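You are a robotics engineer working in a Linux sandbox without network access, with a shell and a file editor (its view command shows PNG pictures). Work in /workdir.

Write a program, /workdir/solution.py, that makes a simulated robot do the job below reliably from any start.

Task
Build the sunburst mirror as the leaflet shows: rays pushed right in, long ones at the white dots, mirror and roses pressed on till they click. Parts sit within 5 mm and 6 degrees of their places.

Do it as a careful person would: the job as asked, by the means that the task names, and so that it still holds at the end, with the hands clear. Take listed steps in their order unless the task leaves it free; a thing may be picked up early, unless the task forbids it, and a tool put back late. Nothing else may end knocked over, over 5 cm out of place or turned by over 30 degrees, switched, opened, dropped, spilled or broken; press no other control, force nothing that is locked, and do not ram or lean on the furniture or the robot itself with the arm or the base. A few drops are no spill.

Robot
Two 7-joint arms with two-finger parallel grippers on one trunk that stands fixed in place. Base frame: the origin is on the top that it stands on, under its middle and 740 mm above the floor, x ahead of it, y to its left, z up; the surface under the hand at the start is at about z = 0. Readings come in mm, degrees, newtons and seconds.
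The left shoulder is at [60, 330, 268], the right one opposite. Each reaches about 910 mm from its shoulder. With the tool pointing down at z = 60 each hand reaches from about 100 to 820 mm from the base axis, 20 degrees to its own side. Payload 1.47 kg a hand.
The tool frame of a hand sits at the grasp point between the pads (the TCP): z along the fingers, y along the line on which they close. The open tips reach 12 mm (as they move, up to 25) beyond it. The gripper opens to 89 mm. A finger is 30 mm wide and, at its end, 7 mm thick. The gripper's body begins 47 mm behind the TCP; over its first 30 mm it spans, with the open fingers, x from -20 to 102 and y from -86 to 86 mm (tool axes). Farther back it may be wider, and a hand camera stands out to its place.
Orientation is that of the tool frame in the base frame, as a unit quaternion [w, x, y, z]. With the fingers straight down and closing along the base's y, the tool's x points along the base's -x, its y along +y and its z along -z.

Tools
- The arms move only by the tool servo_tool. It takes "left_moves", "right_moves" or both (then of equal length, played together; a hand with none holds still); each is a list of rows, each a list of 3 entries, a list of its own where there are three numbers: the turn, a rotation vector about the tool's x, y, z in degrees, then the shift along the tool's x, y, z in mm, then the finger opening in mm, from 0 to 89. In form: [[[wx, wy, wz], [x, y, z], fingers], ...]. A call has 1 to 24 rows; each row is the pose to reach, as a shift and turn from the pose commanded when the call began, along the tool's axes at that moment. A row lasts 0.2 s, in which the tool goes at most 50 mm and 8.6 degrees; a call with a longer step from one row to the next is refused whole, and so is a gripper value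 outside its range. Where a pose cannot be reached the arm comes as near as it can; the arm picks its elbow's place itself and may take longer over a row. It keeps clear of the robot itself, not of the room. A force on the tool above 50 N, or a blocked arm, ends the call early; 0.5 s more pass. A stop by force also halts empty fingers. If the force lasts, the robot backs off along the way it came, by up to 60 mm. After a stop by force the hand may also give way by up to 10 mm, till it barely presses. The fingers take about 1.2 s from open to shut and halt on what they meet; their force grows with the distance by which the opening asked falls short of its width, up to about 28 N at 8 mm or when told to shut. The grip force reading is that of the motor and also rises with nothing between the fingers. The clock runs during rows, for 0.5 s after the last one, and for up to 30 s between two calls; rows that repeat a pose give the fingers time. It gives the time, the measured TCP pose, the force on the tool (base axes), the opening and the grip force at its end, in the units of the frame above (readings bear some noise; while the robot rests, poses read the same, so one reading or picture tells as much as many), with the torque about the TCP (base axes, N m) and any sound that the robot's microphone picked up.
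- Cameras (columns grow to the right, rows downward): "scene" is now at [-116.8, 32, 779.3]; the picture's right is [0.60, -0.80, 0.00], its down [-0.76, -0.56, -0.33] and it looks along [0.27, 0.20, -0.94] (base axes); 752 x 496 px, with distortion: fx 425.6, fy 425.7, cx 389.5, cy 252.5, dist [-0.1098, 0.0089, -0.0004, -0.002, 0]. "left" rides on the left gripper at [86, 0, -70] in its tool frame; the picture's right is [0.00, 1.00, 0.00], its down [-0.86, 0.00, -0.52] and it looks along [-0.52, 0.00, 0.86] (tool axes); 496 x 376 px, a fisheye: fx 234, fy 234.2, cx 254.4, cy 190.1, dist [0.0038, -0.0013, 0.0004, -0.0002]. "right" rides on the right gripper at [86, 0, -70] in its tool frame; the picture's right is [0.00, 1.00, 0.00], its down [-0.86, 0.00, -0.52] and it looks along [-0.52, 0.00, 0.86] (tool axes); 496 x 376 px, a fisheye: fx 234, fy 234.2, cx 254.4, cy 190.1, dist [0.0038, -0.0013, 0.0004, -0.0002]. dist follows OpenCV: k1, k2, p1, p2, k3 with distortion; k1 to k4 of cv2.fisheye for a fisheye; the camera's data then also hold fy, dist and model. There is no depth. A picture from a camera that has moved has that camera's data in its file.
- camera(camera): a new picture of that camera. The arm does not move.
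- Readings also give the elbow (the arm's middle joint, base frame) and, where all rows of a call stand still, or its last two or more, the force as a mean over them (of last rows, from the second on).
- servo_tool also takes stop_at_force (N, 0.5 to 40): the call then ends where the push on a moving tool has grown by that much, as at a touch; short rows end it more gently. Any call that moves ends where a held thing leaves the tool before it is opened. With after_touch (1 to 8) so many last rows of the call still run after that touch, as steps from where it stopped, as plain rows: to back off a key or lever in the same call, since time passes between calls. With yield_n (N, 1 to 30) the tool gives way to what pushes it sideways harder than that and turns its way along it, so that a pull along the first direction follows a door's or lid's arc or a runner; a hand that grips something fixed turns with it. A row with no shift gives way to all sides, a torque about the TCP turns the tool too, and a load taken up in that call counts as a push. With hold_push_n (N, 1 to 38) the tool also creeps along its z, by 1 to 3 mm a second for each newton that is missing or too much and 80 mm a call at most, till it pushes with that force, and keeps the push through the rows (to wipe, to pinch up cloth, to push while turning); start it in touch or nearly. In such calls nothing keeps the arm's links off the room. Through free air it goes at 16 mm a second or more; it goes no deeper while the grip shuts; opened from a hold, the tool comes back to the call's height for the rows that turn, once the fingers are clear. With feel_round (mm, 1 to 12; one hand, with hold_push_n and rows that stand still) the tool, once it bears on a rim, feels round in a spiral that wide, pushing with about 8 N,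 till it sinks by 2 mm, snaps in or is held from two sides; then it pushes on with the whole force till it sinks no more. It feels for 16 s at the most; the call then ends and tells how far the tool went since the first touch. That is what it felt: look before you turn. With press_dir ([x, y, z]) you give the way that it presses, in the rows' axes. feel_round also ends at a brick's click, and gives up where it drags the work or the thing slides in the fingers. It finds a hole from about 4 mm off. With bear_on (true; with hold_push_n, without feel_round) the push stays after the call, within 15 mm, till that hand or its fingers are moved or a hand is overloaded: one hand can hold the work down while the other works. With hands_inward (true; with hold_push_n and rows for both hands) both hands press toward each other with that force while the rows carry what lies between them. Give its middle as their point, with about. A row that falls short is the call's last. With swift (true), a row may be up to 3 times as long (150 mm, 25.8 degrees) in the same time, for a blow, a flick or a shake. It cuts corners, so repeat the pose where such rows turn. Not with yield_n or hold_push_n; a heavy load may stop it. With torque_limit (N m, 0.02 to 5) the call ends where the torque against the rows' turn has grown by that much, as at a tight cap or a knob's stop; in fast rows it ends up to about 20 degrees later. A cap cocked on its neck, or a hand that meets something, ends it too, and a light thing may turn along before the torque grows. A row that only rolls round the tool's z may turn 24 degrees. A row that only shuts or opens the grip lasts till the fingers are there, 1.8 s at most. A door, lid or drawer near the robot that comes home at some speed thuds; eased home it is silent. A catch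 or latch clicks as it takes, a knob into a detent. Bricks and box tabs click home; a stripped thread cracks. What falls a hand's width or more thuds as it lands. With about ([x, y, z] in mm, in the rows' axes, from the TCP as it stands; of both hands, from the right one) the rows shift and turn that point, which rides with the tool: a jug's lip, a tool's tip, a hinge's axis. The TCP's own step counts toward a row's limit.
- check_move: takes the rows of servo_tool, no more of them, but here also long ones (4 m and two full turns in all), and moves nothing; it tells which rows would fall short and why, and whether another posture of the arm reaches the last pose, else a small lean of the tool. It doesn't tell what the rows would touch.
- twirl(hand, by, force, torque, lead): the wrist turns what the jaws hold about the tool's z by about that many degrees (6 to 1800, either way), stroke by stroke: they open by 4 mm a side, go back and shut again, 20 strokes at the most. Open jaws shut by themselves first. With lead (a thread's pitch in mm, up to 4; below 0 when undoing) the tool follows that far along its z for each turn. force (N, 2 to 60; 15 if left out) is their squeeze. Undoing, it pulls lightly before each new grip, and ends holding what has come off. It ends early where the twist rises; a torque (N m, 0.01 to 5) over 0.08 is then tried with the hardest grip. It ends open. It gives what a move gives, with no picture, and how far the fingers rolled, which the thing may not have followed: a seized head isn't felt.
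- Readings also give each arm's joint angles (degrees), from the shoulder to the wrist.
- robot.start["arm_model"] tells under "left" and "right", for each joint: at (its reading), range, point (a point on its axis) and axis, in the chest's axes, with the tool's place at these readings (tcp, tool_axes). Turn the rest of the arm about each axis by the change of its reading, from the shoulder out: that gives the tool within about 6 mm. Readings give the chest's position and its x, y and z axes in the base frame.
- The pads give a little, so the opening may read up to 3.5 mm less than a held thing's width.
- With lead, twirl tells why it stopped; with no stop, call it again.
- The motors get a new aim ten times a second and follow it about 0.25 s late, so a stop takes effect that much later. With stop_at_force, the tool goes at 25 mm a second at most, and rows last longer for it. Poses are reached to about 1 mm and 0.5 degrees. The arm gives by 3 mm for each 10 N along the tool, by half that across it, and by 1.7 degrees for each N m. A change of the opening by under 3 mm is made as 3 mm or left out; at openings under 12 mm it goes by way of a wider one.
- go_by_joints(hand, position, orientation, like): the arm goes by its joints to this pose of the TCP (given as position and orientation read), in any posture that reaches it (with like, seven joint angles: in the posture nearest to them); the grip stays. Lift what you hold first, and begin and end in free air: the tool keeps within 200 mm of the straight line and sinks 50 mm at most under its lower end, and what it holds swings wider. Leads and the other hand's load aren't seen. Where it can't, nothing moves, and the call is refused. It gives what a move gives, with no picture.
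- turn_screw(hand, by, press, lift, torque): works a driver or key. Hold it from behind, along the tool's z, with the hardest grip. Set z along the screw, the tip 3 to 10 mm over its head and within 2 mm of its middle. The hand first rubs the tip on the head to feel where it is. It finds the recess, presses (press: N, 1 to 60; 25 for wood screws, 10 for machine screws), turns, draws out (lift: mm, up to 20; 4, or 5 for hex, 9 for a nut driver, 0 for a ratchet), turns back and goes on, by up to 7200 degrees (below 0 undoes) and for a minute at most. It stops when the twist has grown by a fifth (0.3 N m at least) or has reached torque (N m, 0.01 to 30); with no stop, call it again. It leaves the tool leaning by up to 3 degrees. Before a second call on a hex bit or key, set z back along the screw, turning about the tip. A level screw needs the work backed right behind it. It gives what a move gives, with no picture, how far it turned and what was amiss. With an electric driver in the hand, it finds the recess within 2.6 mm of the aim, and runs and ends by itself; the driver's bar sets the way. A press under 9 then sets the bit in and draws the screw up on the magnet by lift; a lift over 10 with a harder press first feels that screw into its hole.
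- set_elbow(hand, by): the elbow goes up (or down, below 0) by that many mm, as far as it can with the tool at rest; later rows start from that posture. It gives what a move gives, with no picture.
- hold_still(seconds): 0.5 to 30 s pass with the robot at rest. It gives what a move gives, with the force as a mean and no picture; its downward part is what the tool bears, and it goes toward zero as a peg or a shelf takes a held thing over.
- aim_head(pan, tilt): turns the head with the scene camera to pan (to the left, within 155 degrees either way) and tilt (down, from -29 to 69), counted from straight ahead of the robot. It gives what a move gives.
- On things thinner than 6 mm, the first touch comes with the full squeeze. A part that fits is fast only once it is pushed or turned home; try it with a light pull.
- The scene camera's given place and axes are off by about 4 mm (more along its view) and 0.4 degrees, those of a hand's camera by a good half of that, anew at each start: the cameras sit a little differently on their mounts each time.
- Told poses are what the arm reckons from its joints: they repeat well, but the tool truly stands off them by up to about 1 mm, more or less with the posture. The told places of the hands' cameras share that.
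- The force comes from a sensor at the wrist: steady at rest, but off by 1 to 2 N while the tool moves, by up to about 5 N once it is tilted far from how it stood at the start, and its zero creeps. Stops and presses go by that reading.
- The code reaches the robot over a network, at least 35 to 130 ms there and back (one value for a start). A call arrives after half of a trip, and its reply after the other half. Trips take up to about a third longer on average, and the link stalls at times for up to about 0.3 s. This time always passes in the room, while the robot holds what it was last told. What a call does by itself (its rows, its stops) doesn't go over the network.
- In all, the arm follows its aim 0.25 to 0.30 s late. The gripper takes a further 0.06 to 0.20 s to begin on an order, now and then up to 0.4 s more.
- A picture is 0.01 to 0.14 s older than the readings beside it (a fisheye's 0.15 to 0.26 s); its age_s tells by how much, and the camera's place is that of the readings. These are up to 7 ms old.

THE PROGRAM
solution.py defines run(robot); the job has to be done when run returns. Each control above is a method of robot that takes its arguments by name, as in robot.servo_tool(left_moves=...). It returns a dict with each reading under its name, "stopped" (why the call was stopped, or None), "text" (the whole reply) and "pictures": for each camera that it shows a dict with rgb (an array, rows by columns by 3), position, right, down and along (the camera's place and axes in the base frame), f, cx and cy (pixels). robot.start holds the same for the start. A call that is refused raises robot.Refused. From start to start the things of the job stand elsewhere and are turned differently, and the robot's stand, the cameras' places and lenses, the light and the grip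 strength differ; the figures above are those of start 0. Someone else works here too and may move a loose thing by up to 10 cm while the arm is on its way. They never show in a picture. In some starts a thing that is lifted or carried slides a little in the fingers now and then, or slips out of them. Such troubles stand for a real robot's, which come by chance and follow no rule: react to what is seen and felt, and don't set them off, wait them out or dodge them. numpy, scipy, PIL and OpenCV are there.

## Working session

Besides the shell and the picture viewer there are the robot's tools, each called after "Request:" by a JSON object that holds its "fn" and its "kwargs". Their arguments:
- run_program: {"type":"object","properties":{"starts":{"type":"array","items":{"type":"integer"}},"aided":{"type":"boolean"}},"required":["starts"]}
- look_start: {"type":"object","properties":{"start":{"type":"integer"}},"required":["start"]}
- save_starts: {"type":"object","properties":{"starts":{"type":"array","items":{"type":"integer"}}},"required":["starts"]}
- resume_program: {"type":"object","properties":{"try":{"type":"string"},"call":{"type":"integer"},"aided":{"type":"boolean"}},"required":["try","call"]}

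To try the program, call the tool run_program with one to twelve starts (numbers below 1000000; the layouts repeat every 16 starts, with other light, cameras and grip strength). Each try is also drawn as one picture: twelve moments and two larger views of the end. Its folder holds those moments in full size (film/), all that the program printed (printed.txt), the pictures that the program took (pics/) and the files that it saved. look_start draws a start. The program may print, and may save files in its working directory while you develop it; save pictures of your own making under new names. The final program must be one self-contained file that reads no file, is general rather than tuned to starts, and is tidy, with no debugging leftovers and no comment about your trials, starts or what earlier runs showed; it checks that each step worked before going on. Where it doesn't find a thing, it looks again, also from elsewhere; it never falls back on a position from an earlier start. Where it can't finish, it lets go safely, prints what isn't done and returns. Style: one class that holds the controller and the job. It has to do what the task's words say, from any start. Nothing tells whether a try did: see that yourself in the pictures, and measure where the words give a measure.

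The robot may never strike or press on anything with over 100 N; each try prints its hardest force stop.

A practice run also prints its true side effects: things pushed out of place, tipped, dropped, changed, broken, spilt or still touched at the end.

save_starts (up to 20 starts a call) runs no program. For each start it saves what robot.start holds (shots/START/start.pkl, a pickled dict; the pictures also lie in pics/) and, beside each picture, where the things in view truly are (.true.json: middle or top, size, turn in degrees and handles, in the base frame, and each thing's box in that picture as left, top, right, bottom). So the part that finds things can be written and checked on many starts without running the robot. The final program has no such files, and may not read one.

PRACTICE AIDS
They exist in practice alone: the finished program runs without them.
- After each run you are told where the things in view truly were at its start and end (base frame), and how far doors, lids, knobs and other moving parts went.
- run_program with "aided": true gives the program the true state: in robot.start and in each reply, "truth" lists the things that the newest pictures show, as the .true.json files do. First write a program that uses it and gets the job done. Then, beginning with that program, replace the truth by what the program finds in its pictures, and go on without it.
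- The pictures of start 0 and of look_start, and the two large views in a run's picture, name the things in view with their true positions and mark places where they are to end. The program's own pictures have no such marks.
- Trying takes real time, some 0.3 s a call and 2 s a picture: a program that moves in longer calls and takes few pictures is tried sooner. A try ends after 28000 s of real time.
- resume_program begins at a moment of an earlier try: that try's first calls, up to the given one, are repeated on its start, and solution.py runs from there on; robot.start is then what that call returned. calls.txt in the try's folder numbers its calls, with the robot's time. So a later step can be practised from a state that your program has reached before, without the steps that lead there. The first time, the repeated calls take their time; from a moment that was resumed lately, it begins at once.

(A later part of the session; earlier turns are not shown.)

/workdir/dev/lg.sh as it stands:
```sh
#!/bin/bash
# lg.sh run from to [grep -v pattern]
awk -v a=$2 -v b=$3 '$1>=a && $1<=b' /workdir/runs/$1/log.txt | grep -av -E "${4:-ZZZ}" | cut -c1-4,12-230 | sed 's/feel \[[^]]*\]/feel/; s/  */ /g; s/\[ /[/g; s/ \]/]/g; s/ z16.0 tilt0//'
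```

Request:
{"fn": "run_program", "kwargs": {"starts": [0,1,3,5,7,9,10,11], "aided": true}}

```text
start 0: the program ran to its end; ended at 1527 s after 797 calls; force stops 0; side effects: none; picture: runs/021_start0/film.png
truly, at the start (base frame, mm): sunburst hub middle [214.0, 144.0, 16.0], turned 109.0 degrees; long rosebud ray middle [-37.0, 500.0, 18.0], turned 83.0 degrees; long rosebud ray middle [3.0, 495.0, 18.0], turned 83.0 degrees; long rosebud ray middle [42.0, 490.0, 18.0], turned 83.0 degrees; long rosebud ray middle [82.0, 485.0, 18.0], turned 83.0 degrees; long rosebud ray middle [122.0, 479.0, 18.0], turned 83.0 degrees; long rosebud ray middle [161.0, 474.0, 18.0], turned 83.0 degrees; short pearl ray middle [-26.0, -134.0, 18.0], turned -94.0 degrees; short pearl ray middle [14.0, -137.0, 18.0], turned -94.0 degrees; short pearl ray middle [54.0, -140.0, 18.0], turned -94.0 degrees; short pearl ray middle [94.0, -142.0, 18.0], turned -94.0 degrees; short pearl ray middle [134.0, -145.0, 18.0], turned -94.0 degrees; short pearl ray middle [173.0, -148.0, 18.0], turned -94.0 degrees; round gilt mirror middle [326.0, 4.0, 6.0], turned -79.0 degrees; pink paper rose middle [174.0, 307.0, 15.0], turned 54.0 degrees; pink paper rose middle [252.0, 427.0, 15.0], turned -115.0 degrees
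truly, at the end (base frame, mm): sunburst hub middle [352.0, 680.0, 16.0], turned -121.0 degrees; long rosebud ray middle [226.0, 683.0, 11.0], turned 178.0 degrees; long rosebud ray middle [413.0, 571.0, 11.0], turned -60.0 degrees; long rosebud ray middle [417.0, 789.0, 11.0], turned 59.0 degrees; long rosebud ray middle [290.0, 790.0, 11.0], turned 119.0 degrees; long rosebud ray middle [478.0, 680.0, 11.0], turned 1.0 degrees; long rosebud ray middle [287.0, 573.0, 11.0], turned -121.0 degrees; short pearl ray middle [-23.0, -134.0, 18.0], turned -94.0 degrees; short pearl ray middle [352.0, 779.0, 11.0], turned 90.0 degrees; short pearl ray middle [436.0, 729.0, 10.0], turned 31.0 degrees; short pearl ray middle [435.0, 630.0, 11.0], turned -31.0 degrees; short pearl ray middle [351.0, 583.0, 10.0], turned -90.0 degrees; short pearl ray middle [266.0, 633.0, 10.0], turned -151.0 degrees; round gilt mirror middle [326.0, 4.0, 6.0], turned -79.0 degrees; pink paper rose middle [174.0, 307.0, 15.0], turned 54.0 degrees; pink paper rose middle [252.0, 427.0, 15.0], turned -115.0 degrees
Looking again: a part (long) is not where it was.
Looking again: a part (short) is out of reach.
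Looking again: a part (short) is out of reach.
Looking again: a part (short) is out of reach.
Not fitted: short at 330 degrees, mirror at 0 degrees, rose at 60 degrees, rose at 180 degrees, rose at 300 degrees.
calls 797 real 2308 cpu 206

start 1: the program ran to its end; ended at 1551 s after 867 calls; force stops 0; side effects: none; picture: runs/021_start1/film.png
truly, at the start (base frame, mm): sunburst hub middle [228.0, -376.0, 16.0], turned 30.0 degrees; long rosebud ray middle [297.0, -581.0, 18.0], turned -80.0 degrees; long rosebud ray middle [258.0, -588.0, 18.0], turned -80.0 degrees; long rosebud ray middle [218.0, -595.0, 18.0], turned -80.0 degrees; long rosebud ray middle [179.0, -602.0, 18.0], turned -80.0 degrees; long rosebud ray middle [140.0, -609.0, 18.0], turned -80.0 degrees; long rosebud ray middle [100.0, -616.0, 18.0], turned -80.0 degrees; short pearl ray middle [304.0, 106.0, 18.0], turned 115.0 degrees; short pearl ray middle [268.0, 89.0, 18.0], turned 115.0 degrees; short pearl ray middle [232.0, 72.0, 18.0], turned 115.0 degrees; short pearl ray middle [196.0, 55.0, 18.0], turned 115.0 degrees; short pearl ray middle [160.0, 38.0, 18.0], turned 115.0 degrees; short pearl ray middle [124.0, 21.0, 18.0], turned 115.0 degrees; round gilt mirror middle [89.0, -169.0, 6.0], turned -143.0 degrees; pink paper rose middle [-17.0, -418.0, 15.0], turned -33.0 degrees; pink paper rose middle [19.0, -527.0, 15.0], turned -3.0 degrees
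truly, at the end (base frame, mm): sunburst hub middle [-67.0, -789.0, 16.0], turned -55.0 degrees; long rosebud ray middle [-118.0, -905.0, 11.0], turned -113.0 degrees; long rosebud ray middle [-194.0, -801.0, 11.0], turned -175.0 degrees; long rosebud ray middle [-140.0, -688.0, 11.0], turned 126.0 degrees; long rosebud ray middle [-17.0, -675.0, 11.0], turned 67.0 degrees; long rosebud ray middle [57.0, -775.0, 11.0], turned 7.0 degrees; long rosebud ray middle [7.0, -890.0, 11.0], turned -53.0 degrees; short pearl ray middle [-78.0, -690.0, 10.0], turned 98.0 degrees; short pearl ray middle [12.0, -732.0, 11.0], turned 36.0 degrees; short pearl ray middle [22.0, -829.0, 10.0], turned -24.0 degrees; short pearl ray middle [-155.0, -748.0, 11.0], turned 155.0 degrees; short pearl ray middle [-148.0, -847.0, 10.0], turned -144.0 degrees; short pearl ray middle [-57.0, -888.0, 10.0], turned -84.0 degrees; round gilt mirror middle [-67.0, -789.0, 28.0], turned -47.0 degrees; pink paper rose middle [-116.0, -794.0, 37.0], turned -40.0 degrees; pink paper rose middle [-38.0, -829.0, 37.0], turned -87.0 degrees
Looking again: a part (rose) is not where it was.
Looking again: the right arm did not get there.
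The sunburst mirror is built.
calls 867 real 2396 cpu 143

start 3: the program ran to its end; ended at 1633 s after 915 calls; force stops 0; side effects: none; picture: runs/021_start3/film.png
truly, at the start (base frame, mm): sunburst hub middle [245.0, -122.0, 16.0], turned -167.0 degrees; long rosebud ray middle [-19.0, 165.0, 18.0], turned 95.0 degrees; long rosebud ray middle [21.0, 169.0, 18.0], turned 95.0 degrees; long rosebud ray middle [61.0, 172.0, 18.0], turned 95.0 degrees; long rosebud ray middle [101.0, 175.0, 18.0], turned 95.0 degrees; long rosebud ray middle [141.0, 179.0, 18.0], turned 95.0 degrees; long rosebud ray middle [181.0, 182.0, 18.0], turned 95.0 degrees; short pearl ray middle [-51.0, -548.0, 18.0], turned -85.0 degrees; short pearl ray middle [-11.0, -545.0, 18.0], turned -85.0 degrees; short pearl ray middle [29.0, -541.0, 18.0], turned -85.0 degrees; short pearl ray middle [69.0, -538.0, 18.0], turned -85.0 degrees; short pearl ray middle [109.0, -534.0, 18.0], turned -85.0 degrees; short pearl ray middle [148.0, -531.0, 18.0], turned -85.0 degrees; round gilt mirror middle [231.0, -359.0, 6.0], turned 73.0 degrees; pink paper rose middle [237.0, 53.0, 15.0], turned -105.0 degrees; pink paper rose middle [282.0, 129.0, 15.0], turned -170.0 degrees
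truly, at the end (base frame, mm): sunburst hub middle [362.0, -572.0, 16.0], turned -30.0 degrees; long rosebud ray middle [255.0, -637.0, 11.0], turned -148.0 degrees; long rosebud ray middle [471.0, -635.0, 11.0], turned -30.0 degrees; long rosebud ray middle [363.0, -448.0, 11.0], turned 89.0 degrees; long rosebud ray middle [475.0, -509.0, 11.0], turned 28.0 degrees; long rosebud ray middle [365.0, -702.0, 11.0], turned -88.0 degrees; long rosebud ray middle [254.0, -509.0, 11.0], turned 149.0 degrees; short pearl ray middle [263.0, -573.0, 11.0], turned 180.0 degrees; short pearl ray middle [314.0, -658.0, 10.0], turned -118.0 degrees; short pearl ray middle [410.0, -488.0, 11.0], turned 60.0 degrees; short pearl ray middle [314.0, -488.0, 10.0], turned 119.0 degrees; short pearl ray middle [467.0, -574.0, 10.0], turned -3.0 degrees; short pearl ray middle [416.0, -662.0, 10.0], turned -58.0 degrees; round gilt mirror middle [362.0, -572.0, 28.0], turned 147.0 degrees; pink paper rose middle [237.0, 53.0, 15.0], turned -105.0 degrees; pink paper rose middle [282.0, 129.0, 15.0], turned -170.0 degrees
Looking again: all ways of the right arm were refused.
Traceback (most recent call last):
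  File "solution.py", line 859, in move
    return self.drive(hand, points[-1], "servo_tool", **{f"{hand}_moves": rows + rows[-1:] * rest}, **options)
           ~~~~~~~~~~^^^^^^^^^^^^^^^^^^^^^^^^^^^^^^^^^^^^^^^^^^^^^^^^^^^^^^^^^^^^^^^^^^^^^^^^^^^^^^^^^^^^^^^^^
  File "solution.py", line 819, in drive
    self.state = getattr(self.robot, control)(**arguments)
                 ~~~~~~~~~~~~~~~~~~~~~~~~~~~~^^^^^^^^^^^^^
  File "solution.py", line 1721, in f
    if time.time() - T0 > OPT.get('cap', 2100): raise TimeoutError('cap')
                                                ^^^^^^^^^^^^^^^^^^^^^^^^^
TimeoutError: cap
calls 916 real 2402 cpu 136

start 5: the program ran to its end; ended at 1676 s after 918 calls; force stops 0; side effects: none; picture: runs/021_start5/film.png
truly, at the start (base frame, mm): sunburst hub middle [229.0, -131.0, 16.0], turned 159.0 degrees; long rosebud ray middle [9.0, 152.0, 18.0], turned 98.0 degrees; long rosebud ray middle [49.0, 158.0, 18.0], turned 98.0 degrees; long rosebud ray middle [89.0, 163.0, 18.0], turned 98.0 degrees; long rosebud ray middle [128.0, 169.0, 18.0], turned 98.0 degrees; long rosebud ray middle [168.0, 174.0, 18.0], turned 98.0 degrees; long rosebud ray middle [207.0, 180.0, 18.0], turned 98.0 degrees; short pearl ray middle [-38.0, -476.0, 18.0], turned -80.0 degrees; short pearl ray middle [2.0, -469.0, 18.0], turned -80.0 degrees; short pearl ray middle [41.0, -462.0, 18.0], turned -80.0 degrees; short pearl ray middle [81.0, -456.0, 18.0], turned -80.0 degrees; short pearl ray middle [120.0, -449.0, 18.0], turned -80.0 degrees; short pearl ray middle [159.0, -442.0, 18.0], turned -80.0 degrees; round gilt mirror middle [281.0, -265.0, 6.0], turned -6.0 degrees; pink paper rose middle [243.0, 40.0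, 15.0], turned 114.0 degrees; pink paper rose middle [357.0, 130.0, 15.0], turned 125.0 degrees
truly, at the end (base frame, mm): sunburst hub middle [221.0, -676.0, 16.0], turned 25.0 degrees; long rosebud ray middle [231.0, -550.0, 11.0], turned 85.0 degrees; long rosebud ray middle [107.0, -728.0, 11.0], turned -156.0 degrees; long rosebud ray middle [117.0, -603.0, 11.0], turned 145.0 degrees; long rosebud ray middle [334.0, -620.0, 11.0], turned 27.0 degrees; long rosebud ray middle [210.0, -801.0, 11.0], turned -95.0 degrees; long rosebud ray middle [325.0, -746.0, 11.0], turned -33.0 degrees; short pearl ray middle [263.0, -764.0, 10.0], turned -64.0 degrees; short pearl ray middle [318.0, -683.0, 10.0], turned -4.0 degrees; short pearl ray middle [124.0, -668.0, 10.0], turned 176.0 degrees; short pearl ray middle [166.0, -755.0, 11.0], turned -125.0 degrees; short pearl ray middle [179.0, -586.0, 10.0], turned 115.0 degrees; short pearl ray middle [277.0, -593.0, 10.0], turned 57.0 degrees; round gilt mirror middle [281.0, -265.0, 6.0], turned -6.0 degrees; pink paper rose middle [243.0, 40.0, 15.0], turned 114.0 degrees; pink paper rose middle [357.0, 130.0, 15.0], turned 125.0 degrees
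Traceback (most recent call last):
  File "solution.py", line 859, in move
    return self.drive(hand, points[-1], "servo_tool", **{f"{hand}_moves": rows + rows[-1:] * rest}, **options)
           ~~~~~~~~~~^^^^^^^^^^^^^^^^^^^^^^^^^^^^^^^^^^^^^^^^^^^^^^^^^^^^^^^^^^^^^^^^^^^^^^^^^^^^^^^^^^^^^^^^^
  File "solution.py", line 819, in drive
    self.state = getattr(self.robot, control)(**arguments)
                 ~~~~~~~~~~~~~~~~~~~~~~~~~~~~^^^^^^^^^^^^^
  File "solution.py", line 1721, in f
    if time.time() - T0 > OPT.get('cap', 2100): raise TimeoutError('cap')
                                                ^^^^^^^^^^^^^^^^^^^^^^^^^
TimeoutError: cap
calls 919 real 2402 cpu 173

start 7: the program ran to its end; ended at 1623 s after 937 calls; force stops 0; side effects: sb rose2 is still touched; picture: runs/021_start7/film.png
truly, at the start (base frame, mm): sunburst hub middle [230.0, -306.0, 16.0], turned -172.0 degrees; long rosebud ray middle [331.0, -520.0, 18.0], turned -75.0 degrees; long rosebud ray middle [292.0, -531.0, 18.0], turned -75.0 degrees; long rosebud ray middle [253.0, -541.0, 18.0], turned -75.0 degrees; long rosebud ray middle [215.0, -552.0, 18.0], turned -75.0 degrees; long rosebud ray middle [176.0, -562.0, 18.0], turned -75.0 degrees; long rosebud ray middle [137.0, -572.0, 18.0], turned -75.0 degrees; short pearl ray middle [386.0, 42.0, 18.0], turned 105.0 degrees; short pearl ray middle [348.0, 32.0, 18.0], turned 105.0 degrees; short pearl ray middle [309.0, 21.0, 18.0], turned 105.0 degrees; short pearl ray middle [270.0, 11.0, 18.0], turned 105.0 degrees; short pearl ray middle [232.0, 1.0, 18.0], turned 105.0 degrees; short pearl ray middle [155.0, -18.0, 9.0], turned -167.0 degrees; round gilt mirror middle [14.0, -141.0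, 6.0], turned -27.0 degrees; pink paper rose middle [-19.0, -416.0, 15.0], turned 60.0 degrees; pink paper rose middle [55.0, -576.0, 15.0], turned 128.0 degrees
truly, at the end (base frame, mm): sunburst hub middle [-16.0, -725.0, 16.0], turned 62.0 degrees; long rosebud ray middle [-85.0, -619.0, 11.0], turned 124.0 degrees; long rosebud ray middle [41.0, -614.0, 11.0], turned 63.0 degrees; long rosebud ray middle [50.0, -832.0, 11.0], turned -59.0 degrees; long rosebud ray middle [-76.0, -836.0, 11.0], turned -118.0 degrees; long rosebud ray middle [108.0, -722.0, 11.0], turned 0.0 degrees; long rosebud ray middle [-142.0, -730.0, 11.0], turned -177.0 degrees; short pearl ray middle [-21.0, -628.0, 10.0], turned 94.0 degrees; short pearl ray middle [67.0, -674.0, 10.0], turned 31.0 degrees; short pearl ray middle [70.0, -772.0, 10.0], turned -30.0 degrees; short pearl ray middle [-12.0, -822.0, 11.0], turned -87.0 degrees; short pearl ray middle [-100.0, -778.0, 10.0], turned -147.0 degrees; short pearl ray middle [-104.0, -679.0, 10.0], turned 152.0 degrees; round gilt mirror middle [-16.0, -725.0, 28.0], turned -20.0 degrees; pink paper rose middle [10.0, -766.0, 37.0], turned 32.0 degrees; pink paper rose middle [3.0, -686.0, 47.0], turned -175.0 degrees
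Looking again: a part (hub) slipped out of the fingers.
Traceback (most recent call last):
  File "solution.py", line 859, in move
    return self.drive(hand, points[-1], "servo_tool", **{f"{hand}_moves": rows + rows[-1:] * rest}, **options)
           ~~~~~~~~~~^^^^^^^^^^^^^^^^^^^^^^^^^^^^^^^^^^^^^^^^^^^^^^^^^^^^^^^^^^^^^^^^^^^^^^^^^^^^^^^^^^^^^^^^^
  File "solution.py", line 819, in drive
    self.state = getattr(self.robot, control)(**arguments)
                 ~~~~~~~~~~~~~~~~~~~~~~~~~~~~^^^^^^^^^^^^^
  File "solution.py", line 1721, in f
    if time.time() - T0 > OPT.get('cap', 2100): raise TimeoutError('cap')
                                                ^^^^^^^^^^^^^^^^^^^^^^^^^
TimeoutError: cap
calls 938 real 2400 cpu 132

start 9: the program ran to its end; ended at 885 s after 518 calls; force stops 0; side effects: none; picture: runs/021_start9/film.png
truly, at the start (base frame, mm): sunburst hub middle [188.0, -155.0, 16.0], turned 21.0 degrees; long rosebud ray middle [-29.0, 163.0, 18.0], turned 99.0 degrees; long rosebud ray middle [10.0, 169.0, 18.0], turned 99.0 degrees; long rosebud ray middle [50.0, 175.0, 18.0], turned 99.0 degrees; long rosebud ray middle [89.0, 181.0, 18.0], turned 99.0 degrees; long rosebud ray middle [129.0, 188.0, 18.0], turned 99.0 degrees; long rosebud ray middle [168.0, 194.0, 18.0], turned 99.0 degrees; short pearl ray middle [64.0, -475.0, 18.0], turned -87.0 degrees; short pearl ray middle [104.0, -473.0, 18.0], turned -87.0 degrees; short pearl ray middle [144.0, -472.0, 18.0], turned -87.0 degrees; short pearl ray middle [184.0, -470.0, 18.0], turned -87.0 degrees; short pearl ray middle [224.0, -468.0, 18.0], turned -87.0 degrees; short pearl ray middle [264.0, -466.0, 18.0], turned -87.0 degrees; round gilt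 mirror middle [285.0, -344.0, 6.0], turned 142.0 degrees; pink paper rose middle [344.0, -36.0, 15.0], turned -65.0 degrees; pink paper rose middle [238.0, 145.0, 15.0], turned 179.0 degrees
truly, at the end (base frame, mm): sunburst hub middle [385.0, 242.0, 16.0], turned 99.0 degrees; long rosebud ray middle [364.0, 367.0, 11.0], turned 100.0 degrees; long rosebud ray middle [13.0, 170.0, 18.0], turned 99.0 degrees; long rosebud ray middle [53.0, 176.0, 18.0], turned 99.0 degrees; long rosebud ray middle [92.0, 183.0, 18.0], turned 99.0 degrees; long rosebud ray middle [132.0, 189.0, 18.0], turned 99.0 degrees; long rosebud ray middle [276.0, -148.0, 7.0], turned 108.0 degrees; short pearl ray middle [64.0, -475.0, 18.0], turned -87.0 degrees; short pearl ray middle [104.0, -473.0, 18.0], turned -87.0 degrees; short pearl ray middle [144.0, -472.0, 18.0], turned -87.0 degrees; short pearl ray middle [184.0, -470.0, 18.0], turned -87.0 degrees; short pearl ray middle [224.0, -468.0, 18.0], turned -87.0 degrees; short pearl ray middle [264.0, -466.0, 18.0], turned -87.0 degrees; round gilt mirror middle [285.0, -344.0, 6.0], turned 142.0 degrees; pink paper rose middle [344.0, -36.0, 15.0], turned -65.0 degrees; pink paper rose middle [261.0, 14.0, 15.0], turned 78.0 degrees
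Looking again: the left arm has no clear way.
Looking again: the left arm has no clear way.
Looking again: the left arm has no clear way.
Looking again: a part (long) could not be taken.
Not fitted: long at 60 degrees, long at 120 degrees, long at 180 degrees, long at 240 degrees, long at 300 degrees, short at 30 degrees, short at 90 degrees, short at 150 degrees, short at 210 degrees, short at 270 degrees, short at 330 degrees, mirror at 0 degrees, rose at 0 degrees, rose at 120 degrees, rose at 240 degrees.
calls 518 real 1374 cpu 149

start 10: the program ran to its end; ended at 1440 s after 862 calls; force stops 0; side effects: none; picture: runs/021_start10/film.png
truly, at the start (base frame, mm): sunburst hub middle [74.0, -149.0, 16.0], turned -158.0 degrees; long rosebud ray middle [75.0, 103.0, 18.0], turned 96.0 degrees; long rosebud ray middle [115.0, 107.0, 18.0], turned 96.0 degrees; long rosebud ray middle [154.0, 112.0, 18.0], turned 96.0 degrees; long rosebud ray middle [194.0, 116.0, 18.0], turned 96.0 degrees; long rosebud ray middle [234.0, 121.0, 18.0], turned 96.0 degrees; long rosebud ray middle [274.0, 125.0, 18.0], turned 96.0 degrees; short pearl ray middle [9.0, -553.0, 18.0], turned -108.0 degrees; short pearl ray middle [47.0, -565.0, 18.0], turned -108.0 degrees; short pearl ray middle [85.0, -577.0, 18.0], turned -108.0 degrees; short pearl ray middle [123.0, -589.0, 18.0], turned -108.0 degrees; short pearl ray middle [161.0, -602.0, 18.0], turned -108.0 degrees; short pearl ray middle [200.0, -614.0, 18.0], turned -108.0 degrees; round gilt mirror middle [355.0, -389.0, 6.0], turned 78.0 degrees; pink paper rose middle [221.0, -138.0, 15.0], turned 120.0 degrees; pink paper rose middle [282.0, -17.0, 15.0], turned -81.0 degrees
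truly, at the end (base frame, mm): sunburst hub middle [407.0, -579.0, 16.0], turned 90.0 degrees; long rosebud ray middle [299.0, -642.0, 11.0], turned -150.0 degrees; long rosebud ray middle [298.0, -517.0, 11.0], turned 150.0 degrees; long rosebud ray middle [406.0, -454.0, 11.0], turned 90.0 degrees; long rosebud ray middle [516.0, -642.0, 11.0], turned -30.0 degrees; long rosebud ray middle [407.0, -704.0, 11.0], turned -90.0 degrees; long rosebud ray middle [514.0, -515.0, 11.0], turned 31.0 degrees; short pearl ray middle [14.0, -552.0, 18.0], turned -109.0 degrees; short pearl ray middle [52.0, -565.0, 18.0], turned -109.0 degrees; short pearl ray middle [90.0, -578.0, 18.0], turned -109.0 degrees; short pearl ray middle [20.0, -772.0, 6.0], turned -169.0 degrees; short pearl ray middle [84.0, -708.0, 6.0], turned 177.0 degrees; short pearl ray middle [228.0, -787.0, 6.0], turned 146.0 degrees; round gilt mirror middle [355.0, -389.0, 6.0], turned 78.0 degrees; pink paper rose middle [221.0, -138.0, 15.0], turned 120.0 degrees; pink paper rose middle [327.0, -100.0, 15.0], turned -84.0 degrees
Looking again: a part (short) could not be taken.
Looking again: the hub is not where it was.
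Looking again: a part (short) could not be taken.
Looking again: a part (short) could not be taken.
Not fitted: short at 30 degrees, short at 90 degrees, short at 150 degrees, short at 210 degrees, short at 270 degrees, short at 330 degrees, mirror at 0 degrees, rose at 60 degrees, rose at 180 degrees, rose at 300 degrees.
calls 862 real 2088 cpu 178

start 11: the program ran to its end; ended at 605 s after 360 calls; force stops 0; side effects: none; picture: runs/021_start11/film.png
truly, at the start (base frame, mm): sunburst hub middle [242.0, -332.0, 16.0], turned -101.0 degrees; long rosebud ray middle [297.0, -567.0, 18.0], turned -54.0 degrees; long rosebud ray middle [265.0, -590.0, 18.0], turned -54.0 degrees; long rosebud ray middle [232.0, -614.0, 18.0], turned -54.0 degrees; long rosebud ray middle [200.0, -638.0, 18.0], turned -54.0 degrees; long rosebud ray middle [168.0, -661.0, 18.0], turned -54.0 degrees; long rosebud ray middle [136.0, -685.0, 18.0], turned -54.0 degrees; short pearl ray middle [247.0, -97.0, 18.0], turned 94.0 degrees; short pearl ray middle [207.0, -100.0, 18.0], turned 94.0 degrees; short pearl ray middle [168.0, -102.0, 18.0], turned 94.0 degrees; short pearl ray middle [128.0, -105.0, 18.0], turned 94.0 degrees; short pearl ray middle [88.0, -108.0, 18.0], turned 94.0 degrees; short pearl ray middle [48.0, -111.0, 18.0], turned 94.0 degrees; round gilt mirror middle [-29.0, -187.0, 6.0], turned 75.0 degrees; pink paper rose middle [81.0, -449.0, 15.0], turned 114.0 degrees; pink paper rose middle [45.0, -572.0, 15.0], turned 2.0 degrees
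truly, at the end (base frame, mm): sunburst hub middle [-62.0, -794.0, 21.0], turned 121.0 degrees; long rosebud ray middle [295.0, -568.0, 18.0], turned -54.0 degrees; long rosebud ray middle [262.0, -592.0, 18.0], turned -54.0 degrees; long rosebud ray middle [230.0, -616.0, 18.0], turned -54.0 degrees; long rosebud ray middle [324.0, -804.0, 7.0], turned -95.0 degrees; long rosebud ray middle [244.0, -868.0, 7.0], turned 106.0 degrees; long rosebud ray middle [-127.0, -905.0, 7.0], turned -120.0 degrees; short pearl ray middle [247.0, -97.0, 18.0], turned 94.0 degrees; short pearl ray middle [207.0, -100.0, 18.0], turned 94.0 degrees; short pearl ray middle [168.0, -102.0, 18.0], turned 94.0 degrees; short pearl ray middle [128.0, -105.0, 18.0], turned 94.0 degrees; short pearl ray middle [88.0, -108.0, 18.0], turned 94.0 degrees; short pearl ray middle [48.0, -111.0, 18.0], turned 94.0 degrees; round gilt mirror middle [-29.0, -187.0, 6.0], turned 75.0 degrees; pink paper rose middle [81.0, -449.0, 15.0], turned 114.0 degrees; pink paper rose middle [180.0, -884.0, 15.0], turned -107.0 degrees
Not fitted: long at 0 degrees, long at 60 degrees, long at 120 degrees, long at 180 degrees, long at 240 degrees, long at 300 degrees, short at 30 degrees, short at 90 degrees, short at 150 degrees, short at 210 degrees, short at 270 degrees, short at 330 degrees, mirror at 0 degrees, rose at 0 degrees, rose at 120 degrees, rose at 240 degrees.
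calls 360 real 977 cpu 60
```

View /workdir/runs/021_start1/film.png

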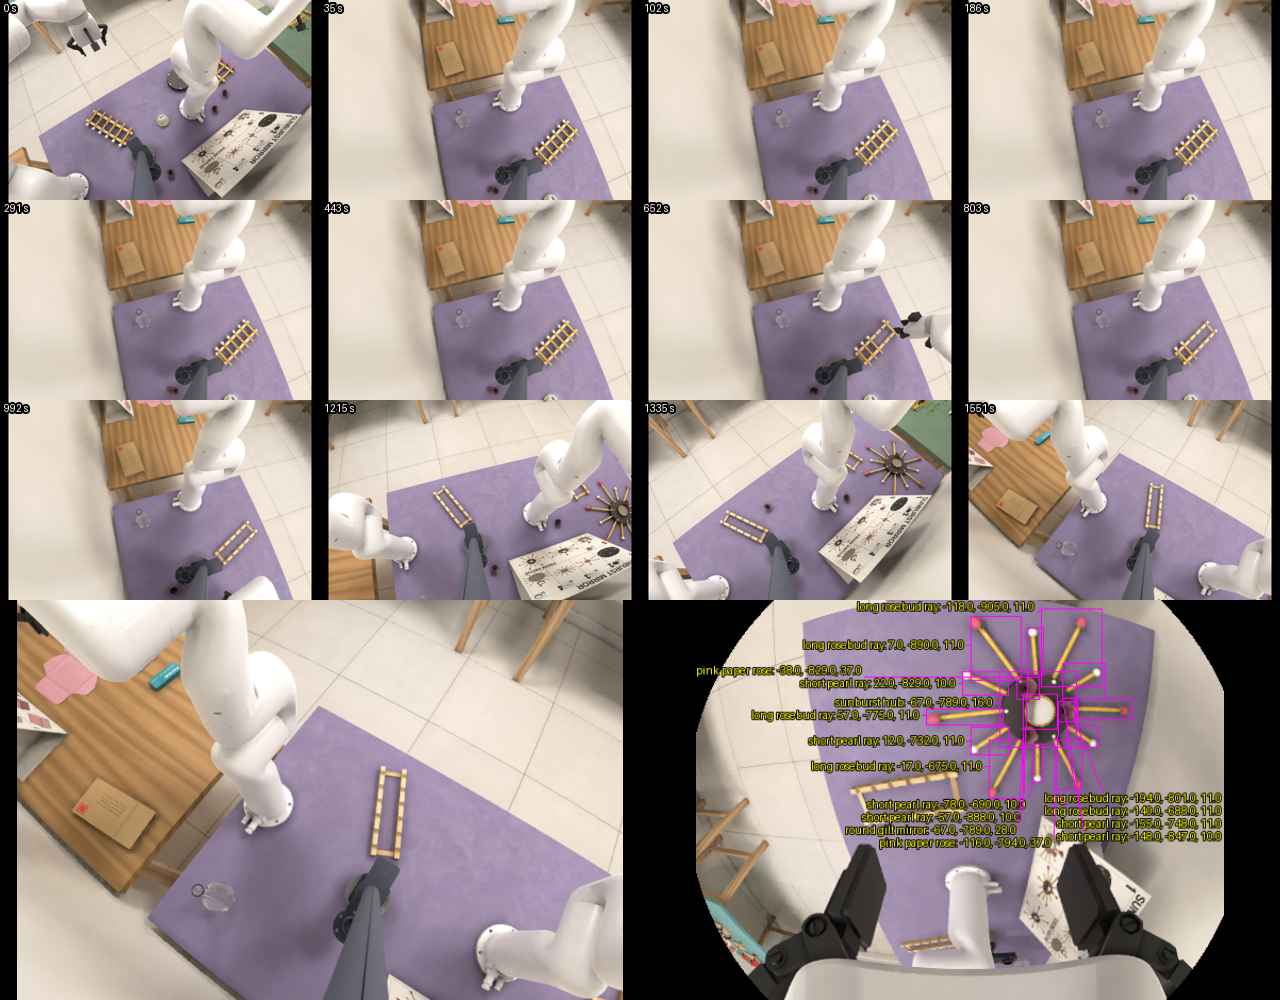

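```bash
cd /workdir; dev/lg.sh 021_start1 0 720 'feel|grip|posture|inhand|  part |sits|  hub|take long|scene' | cut -c1-200 | awk '/inspect/{n++; if(n%3)next} {print}'; echo; dev/lg.sh 021_start1 720 900 'posture|scene' | cut -c1-230
```

```text
 0 explore
 29 site [-68. -788. 0.] 6.5 88 [0, 60, 120, 180, 240, 300, 30, 90, 150, 210, 270, 330]
 46 calib right [-2.56, -0.44, -0.23, -0.05, 0.03, 0.2]
 46 take hub right [227.4 -376.6 0.] [60, 0, 0, 0] 42
 55 lay hub right [-68. -788. 0.] 34
 67 FIT long 0
 85 touch -0.0
 95 FIT long 60
 112 touch 0.35
 122 inspect l0:3.5/2(3.1,11) l60:0.1(1.4,11)
 122 PUSH long 0 3.5
 140 FIT long 120
 155 touch -0.24
 163 inspect l0:0.7(1.3,11) l60:3.1/2(2.5,11) l120:-0.4(-0.0,11)
 163 PUSH long 60 3.1
 183 FIT long 180
 199 touch 0.23
 210 inspect l0:1.3/2(0.7,11) l60:0.4/2(1.2,11) l120:0.9/2(-0.0,11) l180:-0.7(-0.5,11)
 210 FIT long 240
 226 touch -0.32
 237 FIT long 300
 252 touch 0.54
 270 inspect l0:-0.8/2(1.3,11) l60:0.2(1.2,11) l120:0.0/2(-0.0,11) l180:0.6(-0.5,11) l240:-0.9(0.1,11) l300:0.5(0.4,11)
 270 FIT short 30
 270 take short right [232. 79.7 15.] [0, 0, 0, 0] 12
 276 take short right [231.8 71. 18.] [180, 30, 0, 0] 51
 283 lay short right [260. -132. 6.2] 14
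 290 take short right [260. -132. 6.2] [0, 0, 0, 0] 18
 307 touch 0.11
 317 FIT short 90
 317 take short right [269.1 97.3 15.] [0, 0, 0, 0] 13
 322 take short right [266.3 88.5 18.] [0, -15, 0, 0] 29
 339 touch 0.86
 349 FIT short 150
 349 take short right [305.6 113.5 15.] [180, 0, 0, 0] 32
 354 take short right [301.5 105.9 18.] [0, -15, 0, 0] 31
 370 touch 0.28
 381 inspect l0:-0.8/2(0.5,11) l60:0.2(5.4,11) l120:0.0/2(3.9,11) l180:0.6(-0.2,11) l240:-0.9(-0.0,11) l300:0.5(-0.0,11) s30:0.5(1.1,10) s90:-0.3(-0.4,11) s150:-1.3(-0.5,10)
 381 take hub right [-74.6 -792.8 0.] [0, 0, 0, 0] 7
 389 lay hub right [-68. -788. 0.] 2
 402 PUSH long 60 4.4
 421 inspect l0:2.0(1.1,11) l60:1.2(1.3,11) l120:3.0(3.5,11) l180:1.5/-2(1.7,11) l240:0.8/-2(1.1,11) l300:1.3(-0.4,11) s30:0.5(0.7,10) s90:-0.9(0.2,11) s150:-1.5(1.6,10)
 421 FIT short 210
 421 take short right [195.9 61.6 15.] [0, 0, 0, 0] 15
 426 take short right [192.4 54.1 18.] [0, -15, 0, 0] 27
 442 touch 0.5
 453 FIT short 270
 453 take short right [160. 43.7 15.] [0, 0, 0, 0] 24
 459 take short right [157.1 37. 18.] [0, -15, 0, 0] 41
 477 touch 0.73
 487 FIT short 330
 487 take short right [123.8 27.6 15.] [0, 0, -20, 0] 52
 493 take short right [118.9 20.5 18.] [0, 0, -20, 0] 58
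 500 lay short right [244. -100. 6.2] 15
 506 take short right [244. -100. 6.2] [0, 0, 0, 0] 11
 523 touch 0.62
 533 inspect l0:2.0(1.1,11) l60:1.2(2.3,11) l120:3.0(3.5,11) l180:1.5/-2(1.7,11) l240:0.8/-2(1.1,11) l300:1.3(0.5,11) s30:-0.4(0.7,10) s90:-0.9(0.8,11) s150:-0.5(1.6,10) s210:-0.6(0.2,11) s270:-1.6(0.
 539 FIT mirror 0
 539 take mirror right [82. -172. 0.] [210, 0, 0, 0] 51
 545 take mirror right [90.7 -167.8 -0.] [210, 0, 0, 0] 44
 569 !! servo_tool None ['heard: snap']
 583 inspect l0:-0.2(0.3,11) l60:1.1(2.4,11) l120:3.5(3.5,11) l180:2.4/-2(1.7,11) l240:1.2/-2(1.1,11) l300:2.1(0.9,11) s30:-0.3(0.7,10) s90:-1.2(0.8,11) s150:0.8(1.6,10) s210:-0.4(0.6,11) s270:-0.2(1.
 583 PUSH long 120 3.5
 608 inspect l0:-0.6(0.5,11) l60:0.8(1.4,11) l120:0.7(0.9,11) l180:2.5(2.3,11) l240:1.4(2.1,11) l300:1.7(2.2,11) s30:-0.7(-0.2,10) s90:-1.0(0.2,11) s150:0.8(1.7,10) s210:-0.4(0.6,11) s270:-0.8(1.8,10)
 608 FIT rose 0
 608 take rose right [16. -526. 0.] [30, 0, 0, 0] 37
 630 !! servo_tool None ['heard: snap']
 638 FIT rose 120
 638 take rose right [-126. -58. 0.] [180, -14, 0, 0] 68
 646 TROUBLE a part (rose) is not where it was
 646 explore
 684 FIT rose 120
 684 take rose right [-126. -60. 0.] [0, 14, 0, 0] 70
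 696 lay rose right [212. -84. 0.] 12
 704 take rose right [212. -84. 0.] [30, 0, 0, 0] 13
 708 !! servo_tool None ['right hand out of reach, approached as far as the arm can: row 10 (row 10: joint 2, 7 at its end (1 is at the shoulder); short by 3.0 mm and 10.0 degrees)']
 708 TROUBLE the right arm did not get there
 710 explore

 742 hub [-67.5 -791.] 305.38 moved 1.8 n6 sc1.003 mf0.65 err [0.5 -1.] -0.6
 744 hub [-68.8 -791.5] 305.25 moved 1.6 n5 sc1.005 mf0.47 err [-0.8 -1.5] -0.7
 746 hub [-68.3 -790.9] 305.52 moved 1.1 n4 sc0.998 mf0.08 err [-0.3 -0.9] -0.5
 746 inspect l0:-0.9/2(-0.1,11) l60:0.5/3(1.4,11) l120:1.8/2(2.2,11) l180:3.7(3.1,11) l240:1.4(2.0,11) l300:1.1(0.9,11) s30:-0.9(0.2,10) s90:-1.2(0.4,11) s150:2.0/2(2.6,10) s210:-0.7(1.0,11) s270:-0.6(1.2,10) s330:-1.0(0.
 746 PUSH long 180 3.7
 748 hub [-68.2 -790.6] 305.47 moved 0.4 n5 sc0.999 mf0.11 err [-0.2 -0.6] -0.5
 748 inspect l0:-0.9/2(-0.1,11) l60:0.5/3(1.4,11) l120:2.3/2(2.2,11) l180:2.7(3.1,11) l240:2.1(2.0,11) l300:1.1(0.9,11) s30:-0.9(0.2,10) s90:-1.2(0.4,11) s150:1.4/2(2.6,10) s210:-0.8(1.0,11) s270:-1.1(1.2,10) s330:-1.0(0.
 751 hub [-68. -790.9] 305.28 moved 0.6 n5 sc0.998 mf0.11 err [-0. -0.9] -0.7
 755 feel [0.1 -0. 0.] [0.28, 0.56, -0.28]
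 757 feel [0.1 -0. 0.3] [0.06, -0.06, -2.52]
 758 feel [0.2 0.1 -0.1] [0.3, 0.58, -0.89]
 759 feel-end [0.15, 0.3, -0.64]
 764 hub [-68.6 -791.2] 305.44 moved 0.8 n5 sc1.001 mf0.15 err [-0.6 -1.2] -0.6
 764 inspect l0:-0.9/2(-0.1,11) l60:0.5/3(1.4,11) l120:2.5/2(2.2,11) l180:-0.1(0.1,11) l240:2.3(2.1,11) l300:1.1(0.9,11) s30:-0.9(0.2,10) s90:-0.4(-0.4,11) s150:1.8/2(2.6,10) s210:-0.7(1.0,11) s270:-1.6(1.8,10) s330:-1.0(
 764 FIT rose 120
 764 take rose right [208. -84. 0.] [330, 0, 0, 0] 16
 768 part rose [207.6 -84. 0.] moved 0.4 mf0.0 err [-3.4 1.] 55.0 z15.0 tilt0
 772 grip 28 32.1 11.5
 773 inhand rose [3.3 0. -0.3] tilt 1 w 32.1 11.6
 777 hub [-67.8 -791.1] 305.46 moved 0.9 n5 sc0.998 mf0.29 err [0.2 -1.1] -0.5
 777 sits rose 330 True [0.3 -0. 26.6] [0. 0. 0.]
 779 feel [-0.2 -0.7 0.2] [0.5, 0.11, -0.06]
 780 feel [0.1 -0.7 0.3] [0.47, 0.1, -0.13]
 781 feel [0. -1.3 1.4] [-0.1, 0.31, -3.31]
 782 feel [0. -1.6 3.2] [0.46, 0.16, -5.52]
 783 feel [-0.3 -2.4 4.6] [1.07, 0.07, -7.45]
 784 feel [-0.1 -1.6 1.8] [1.49, -0.14, -3.6]
 785 feel [0.3 -0.5 0.4] [1.57, -0.13, -2.17]
 786 lay rose right [196. -852. 0.] 2
 790 feel-end [0.62, -0.38, -0.31]
 792 FIT rose 120
 792 take rose right [196. -852. 0.] [0, 0, 0, 0] 1
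 795 part rose [195.5 -851.9 0.] moved 0.5 mf0.0 err [0.5 1.1] 40.0 z15.0 tilt0
 799 grip 28 31.6 10.3
 800 inhand rose [-0.3 0.3 -0.2] tilt 1 w 31.6 10.2
 802 hub [-68.5 -790.7] 305.25 moved 1.0 n5 sc1.000 mf0.24 err [-0.5 -0.7] -0.7
 802 sits rose 0 True [-0.1 0. 27.] [0. 0. 0.]
 804 feel [-0.1 -0.3 -0.2] [0.65, 0.0, -0.12]
 805 feel [-0.1 -0.3 0.1] [0.55, -0.07, -0.23]
 806 feel [-0.1 -0.2 0.3] [-0.06, 0.1, -1.2]
 807 feel [0.2 0.2 0.8] [-1.37, -0.17, -2.69]
 808 feel [-0.4 -0.4 -0.] [-0.04, 0.02, -0.6]
 809 feel [-0.3 -0.6 0.1] [0.25, 0.09, -0.13]
 810 feel [-0.3 -0.4 1.1] [-0.35, 0.14, -2.64]
 811 feel [-0.3 -0.8 2.8] [-1.89, 0.35, -6.53]
 812 !! servo_tool None ['heard: snap']
 812 feel [-0.5 -1.1 4.] [-1.68, 0.4, -8.8]
 813 feel [-0.1 -0. 0.2] [0.97, 0.06, -0.93]
 813 feel-end [0.97, 0.06, -0.93]
 818 hub [-68.4 -790.5] 305.26 moved 0.3 n4 sc1.002 mf0.19 err [-0.4 -0.5] 0.3
 818 inspect l0:-0.9/2(-0.1,11) l60:1.9/2(0.4,11) l120:2.5/2(2.2,11) l180:0.4(0.9,11) l240:2.3(2.0,11) l300:1.1(1.3,11) s30:-0.2(0.2,10) s90:-0.4(-0.4,11) s150:1.8/2(2.6,10) s210:-0.8(1.4,11) s270:-1.6(1.2,10) s330:-1.0(1
 818 FIT rose 240
 818 take rose right [-16. -420. 0.] [90, 42, 0, 0] 69
 821 part rose [-17.9 -419.9 0.] moved 2.0 mf0.0 err [-0.9 -1.9] 33.0 z15.0 tilt0
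 825 grip 28 32.1 13.5
 826 inhand rose [1.7 0.1 1.6] tilt 0 w 32.1 12.9
 826 lay rose right [244. -724. 0.] 14
 830 feel-end [0.6, -0.06, -1.75]
 832 take rose right [244. -724. 0.] [0, 0, 0, 0] 8
 836 part rose [241.8 -723.7 -0.] moved 2.3 mf0.0 err [-3.2 -1.7] 44.0 z15.0 tilt0
 840 grip 28 31.3 10.2
 841 inhand rose [2.9 0. -0.3] tilt 1 w 31.3 10.0
 843 hub [-69.7 -790.4] 305.1 moved 1.5 n4 sc1.002 mf0.14 err [-1.7 -0.4] 0.1
 843 sits rose 0 True [-0.2 -0. 27.1] [0. 0. 0.]
 845 feel [-0.4 -0.4 -0.3] [-0.32, 0.64, -0.1]
 846 feel [-0.3 -0.3 -0.3] [-0.33, 0.64, -0.03]
 847 feel [-0.4 -0.1 0.6] [-0.32, 0.63, -0.08]
 848 feel [-0.5 -0.2 0.9] [-1.48, 0.47, -1.1]
 849 feel [-0.8 -0.1 -0.3] [-1.16, 0.57, -0.35]
 850 feel [-0.7 -0. -0.1] [-0.63, 0.5, -0.08]
 851 feel [-1. -0.6 0.9] [-0.22, 0.05, -2.57]
 852 feel [-1. -1. 2.7] [-0.59, -0.65, -5.09]
 853 !! servo_tool None ['heard: snap']
 853 feel [-1.1 -0.9 4.2] [-0.28, -1.93, -7.28]
 854 feel [-0.8 -0.7 1.] [-0.92, 2.28, -2.13]
 854 feel-end [-0.92, 2.28, -2.13]
 859 hub [-66.9 -790.2] 305.23 moved 3.0 n3 sc1.002 mf0.08 err [0.1 -1.2] 0.2
 859 inspect l0:-0.9/2(0.7,11) l60:1.9/2(0.3,11) l120:2.5/2(-0.0,11) l180:1.6(0.1,11) l240:2.3(3.1,11) l300:2.9(2.2,11) s30:-0.2(0.6,10) s90:-0.4(0.4,11) s150:0.8/3(2.6,10) s210:-0.8(0.1,11) s270:-1.6(2.6,10) s330:0.0(2.5
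 861 hub [-66.9 -790.3] 305.18 moved 0.2 n4 sc1.007 mf0.46 err [0.1 -1.3] 0.2
 863 hub [-67.2 -790.5] 305.16 moved 0.3 n4 sc1.007 mf0.38 err [-0.2 -1.5] 0.2
 865 hub [-66.9 -790.6] 305.6 moved 0.8 n4 sc1.004 mf0.81 err [0.1 -1.6] 0.6
 865 inspect l0:-0.0(0.7,11) l60:0.2/2(0.3,11) l120:0.2/3(-0.0,11) l180:0.6(0.1,11) l240:2.5(3.1,11) l300:3.2(2.2,11) s30:-0.8(0.6,10) s90:-0.8(0.4,11) s150:1.6/2(2.6,10) s210:-0.9(0.1,11) s270:0.6(2.6,10) s330:0.9(2.5,10
```

```bash
cd /workdir; dev/lg.sh 021_start11 0 400 'posture|scene' | cut -c1-170 | head -90
```

```text
 0 explore
 29 site [-64. -794. 0.] 0.0 84 [0, 60, 120, 180, 240, 300, 30, 90, 150, 210, 270, 330]
 41 hub [241.3 -331.6] 19.12 moved 5.0 n6 sc0.999 mf0.20 err [-0.7 0.4] 0.1
 41 calib right [-0.38, 0.05, 0.35, -0.35, -0.05, 0.03]
 41 take rose right [43.5 -574.9 0.] [90, 14, 0, 0] 22
 45 part rose [44.5 -573.6 0.] moved 1.6 mf0.0 err [-0.5 -1.6] -2.0 z15.0 tilt0
 49 grip 28 31.9 14.0
 50 inhand rose [2.4 -1. 0.1] tilt 0 w 31.9 14.2
 50 lay rose right [180. -884. 0.] 7
 52 inhand rose [0.5 -0.5 0.] tilt 0 w 31.2 12.2
 55 feel-end [0.14, 0.12, 0.24]
 57 take hub right [241.3 -331.6 0.] [270, 0, 0, 0] 40
 61 hub [240.6 -331.5] 19.04 moved 0.7 n6 sc1.003 mf0.21 err [-1.4 0.5] 0.0
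 66 inhand hub [0.6 0.3 0.2] tilt 0 w 9.9 28.1
 66 lay hub right [-64. -794. 0.] 35
 72 feel-end [-0.36, -0.01, 1.7]
 78 hub [-65. -794.7] 239.86 moved 1.3 n6 sc1.000 mf0.18 err [0. -0.7] -0.1
 78 inspect m0:EMPTY
 78 FIT long 0
 78 take long right [134.8 -687.8 15.] [180, 0, 0, 0] 33
 81 part long [135.4 -687.5 18.] moved 3.1 mf-3.1 err [-0.6 -2.5] 0.2 z18.0 tilt0
 86 inhand long [-1.8 -0.6 1.6] tilt 2 w 8.0 28.1
 88 hub [-64.8 -794.6] 239.99 moved 0.3 n5 sc1.003 mf0.09 err [0.2 -0.6] -0.0
 88 sits long 180 True [-82.3 0. 16.7] [-1.5 0. -0.]
 89 inhand long [0.5 0.6 1.6] tilt 2 w 8.0 27.5
 90 feel [0.3 0.2 -0.7] [0.29, -0.25, 0.3]
 91 feel [0.3 0.3 -0.9] [0.28, -0.15, 0.3]
 92 feel [0.1 0.3 -0.8] [0.26, -0.33, 0.37]
 93 feel [0.1 0.3 -0.5] [0.58, -0.37, -0.21]
 93 touch -0.48
 96 feel [-0.3 -1.6 1.5] [1.33, 0.07, -2.54]
 97 feel [-0.1 -0.4 1.1] [1.8, -0.51, -2.05]
 98 feel [0. -0.1 0.4] [1.18, -0.4, -2.61]
 99 feel [0.3 -0.1 -0.1] [0.61, 0.1, -1.03]
 100 feel-end [0.61, -0.21, 0.07]
 105 hub [-55. -777.9] 240.04 moved 19.4 n6 sc1.003 mf0.36 err [-0. -0.9] 0.0
 105 inspect l0:19.2(19.8,11)
 105 PUSH long 0 19.2
 107 hub [-54.7 -777.7] 240.03 moved 0.4 n6 sc1.002 mf0.28 err [0.3 -0.7] 0.0
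 107 inspect l0:EMPTY(19.8,11)
 107 take hub right [-54.7 -777.7 0.] [0, 0, 0, 0] 1
 110 hub [-55.4 -778.] 240.05 moved 0.7 n6 sc1.003 mf0.12 err [-0.4 -1.] 0.0
 115 inhand hub [-0.9 0.6 0.5] tilt 0 w 9.9 27.9
 115 lay hub right [-64. -794. 0.] 1
 118 !! servo_tool stopped in row 6 (right hand): the force on the tool changed by as much as was asked; the commanded pose now l []
 118 feel-end [0.29, -0.29, 1.4]
 123 hub [-63.9 -794.4] 239.99 moved 0.4 n6 sc1.008 mf1.00 err [0.1 0.6] -0.0 z21.0 tilt4
 123 inspect m0:EMPTY
 123 FIT long 0
 123 take long right [166.8 -663.8 15.] [0, 0, 0, 0] 13
 127 part long [167.4 -662.4 18.] moved 3.4 mf1.7 err [0.4 -0.4] 0.4 z18.0 tilt0
 132 inhand long [0.4 -0.8 0.4] tilt 0 w 8.0 28.0
 135 hub [-65.6 -797.] 240.12 moved 3.2 n5 sc1.030 mf1.05 err [-1.6 -2.] 0.1 z21.0 tilt4
 135 sits long 0 True [82.1 0. 17.7] [-0.9 0. -0.]
 137 feel [0.1 -0.7 3.5] [-0.26, 0.44, -5.52]
 137 touch 7.62
 138 lay long right [260. -835.9 7.2] 7
 142 feel-end [-0.23, 0.38, 0.11]
 144 FIT long 0
 144 take long right [199.2 -639.5 15.] [0, 0, 0, 0] 11
 147 part long [198.8 -639.2 18.] moved 3.1 mf2.2 err [-0.2 -0.2] 0.4 z18.0 tilt0
 152 inhand long [-0.1 -0.7 0.3] tilt 1 w 8.0 27.7
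 155 hub [-64.6 -796.1] 240.33 moved 1.5 n5 sc1.025 mf0.98 err [-0.6 -1.1] 0.3 z21.0 tilt4
 155 sits long 0 True [82.1 0. 17.6] [-0.3 0. 0.]
 157 feel [0.2 -1.8 3.9] [0.18, 0.21, -5.04]
 157 touch 7.95
 158 lay long right [324. -803.9 7.2] 7
 162 feel-end [-0.42, -0.07, -0.28]
 164 FIT long 0
 164 take long right [260. -835.9 7.2] [0, 0, 0, 0] 6
 167 part long [258.8 -835.8 7.2] moved 1.3 mf2.2 err [-0.2 -0.8] 0.1 z7.0 tilt2
 172 inhand long [0.5 -1.2 -0.9] tilt 2 w 8.0 27.7
 175 hub [-65.3 -795.9] 240.31 moved 0.8 n5 sc1.027 mf0.95 err [-1.3 -0.9] 0.3 z21.0 tilt4
 175 sits long 0 True [81.9 -0. 19.5] [0.4 0. -0.]
 177 feel [0.2 -1.3 4.] [0.08, 0.55, -5.11]
 177 touch 8.12
 178 lay long right [260. -819.9 7.2] 7
 182 feel-end [0.16, 0.57, -0.71]
 184 FIT long 0
 184 take long right [260. -819.9 7.2] [0, 0, 0, 0] 5
 187 part long [259.1 -820.6 7.2] moved 1.7 mf2.2 err [0.1 -0.6] 0.1 z7.0 tilt2
 192 inhand long [1.1 0.3 -0.1] tilt 2 w 8.0 27.7
 194 hub [-64.5 -796.7] 240.43 moved 1.3 n5 sc1.028 mf0.97 err [-0.5 -1.7] 0.4 z21.0 tilt4
 194 sits long 0 True [82.1 0. 19.1] [0.6 0. 0.]
 196 feel [-0.4 -0.7 3.7] [-0.44, 0.41, -5.35]
 196 touch 7.91
 197 lay long right [260. -867.9 7.2] 7
 201 feel-end [-0.2, 0.4, -0.09]
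 203 FIT long 0
 203 take long right [260. -867.9 7.2] [0, 0, 0, 0] 5
```

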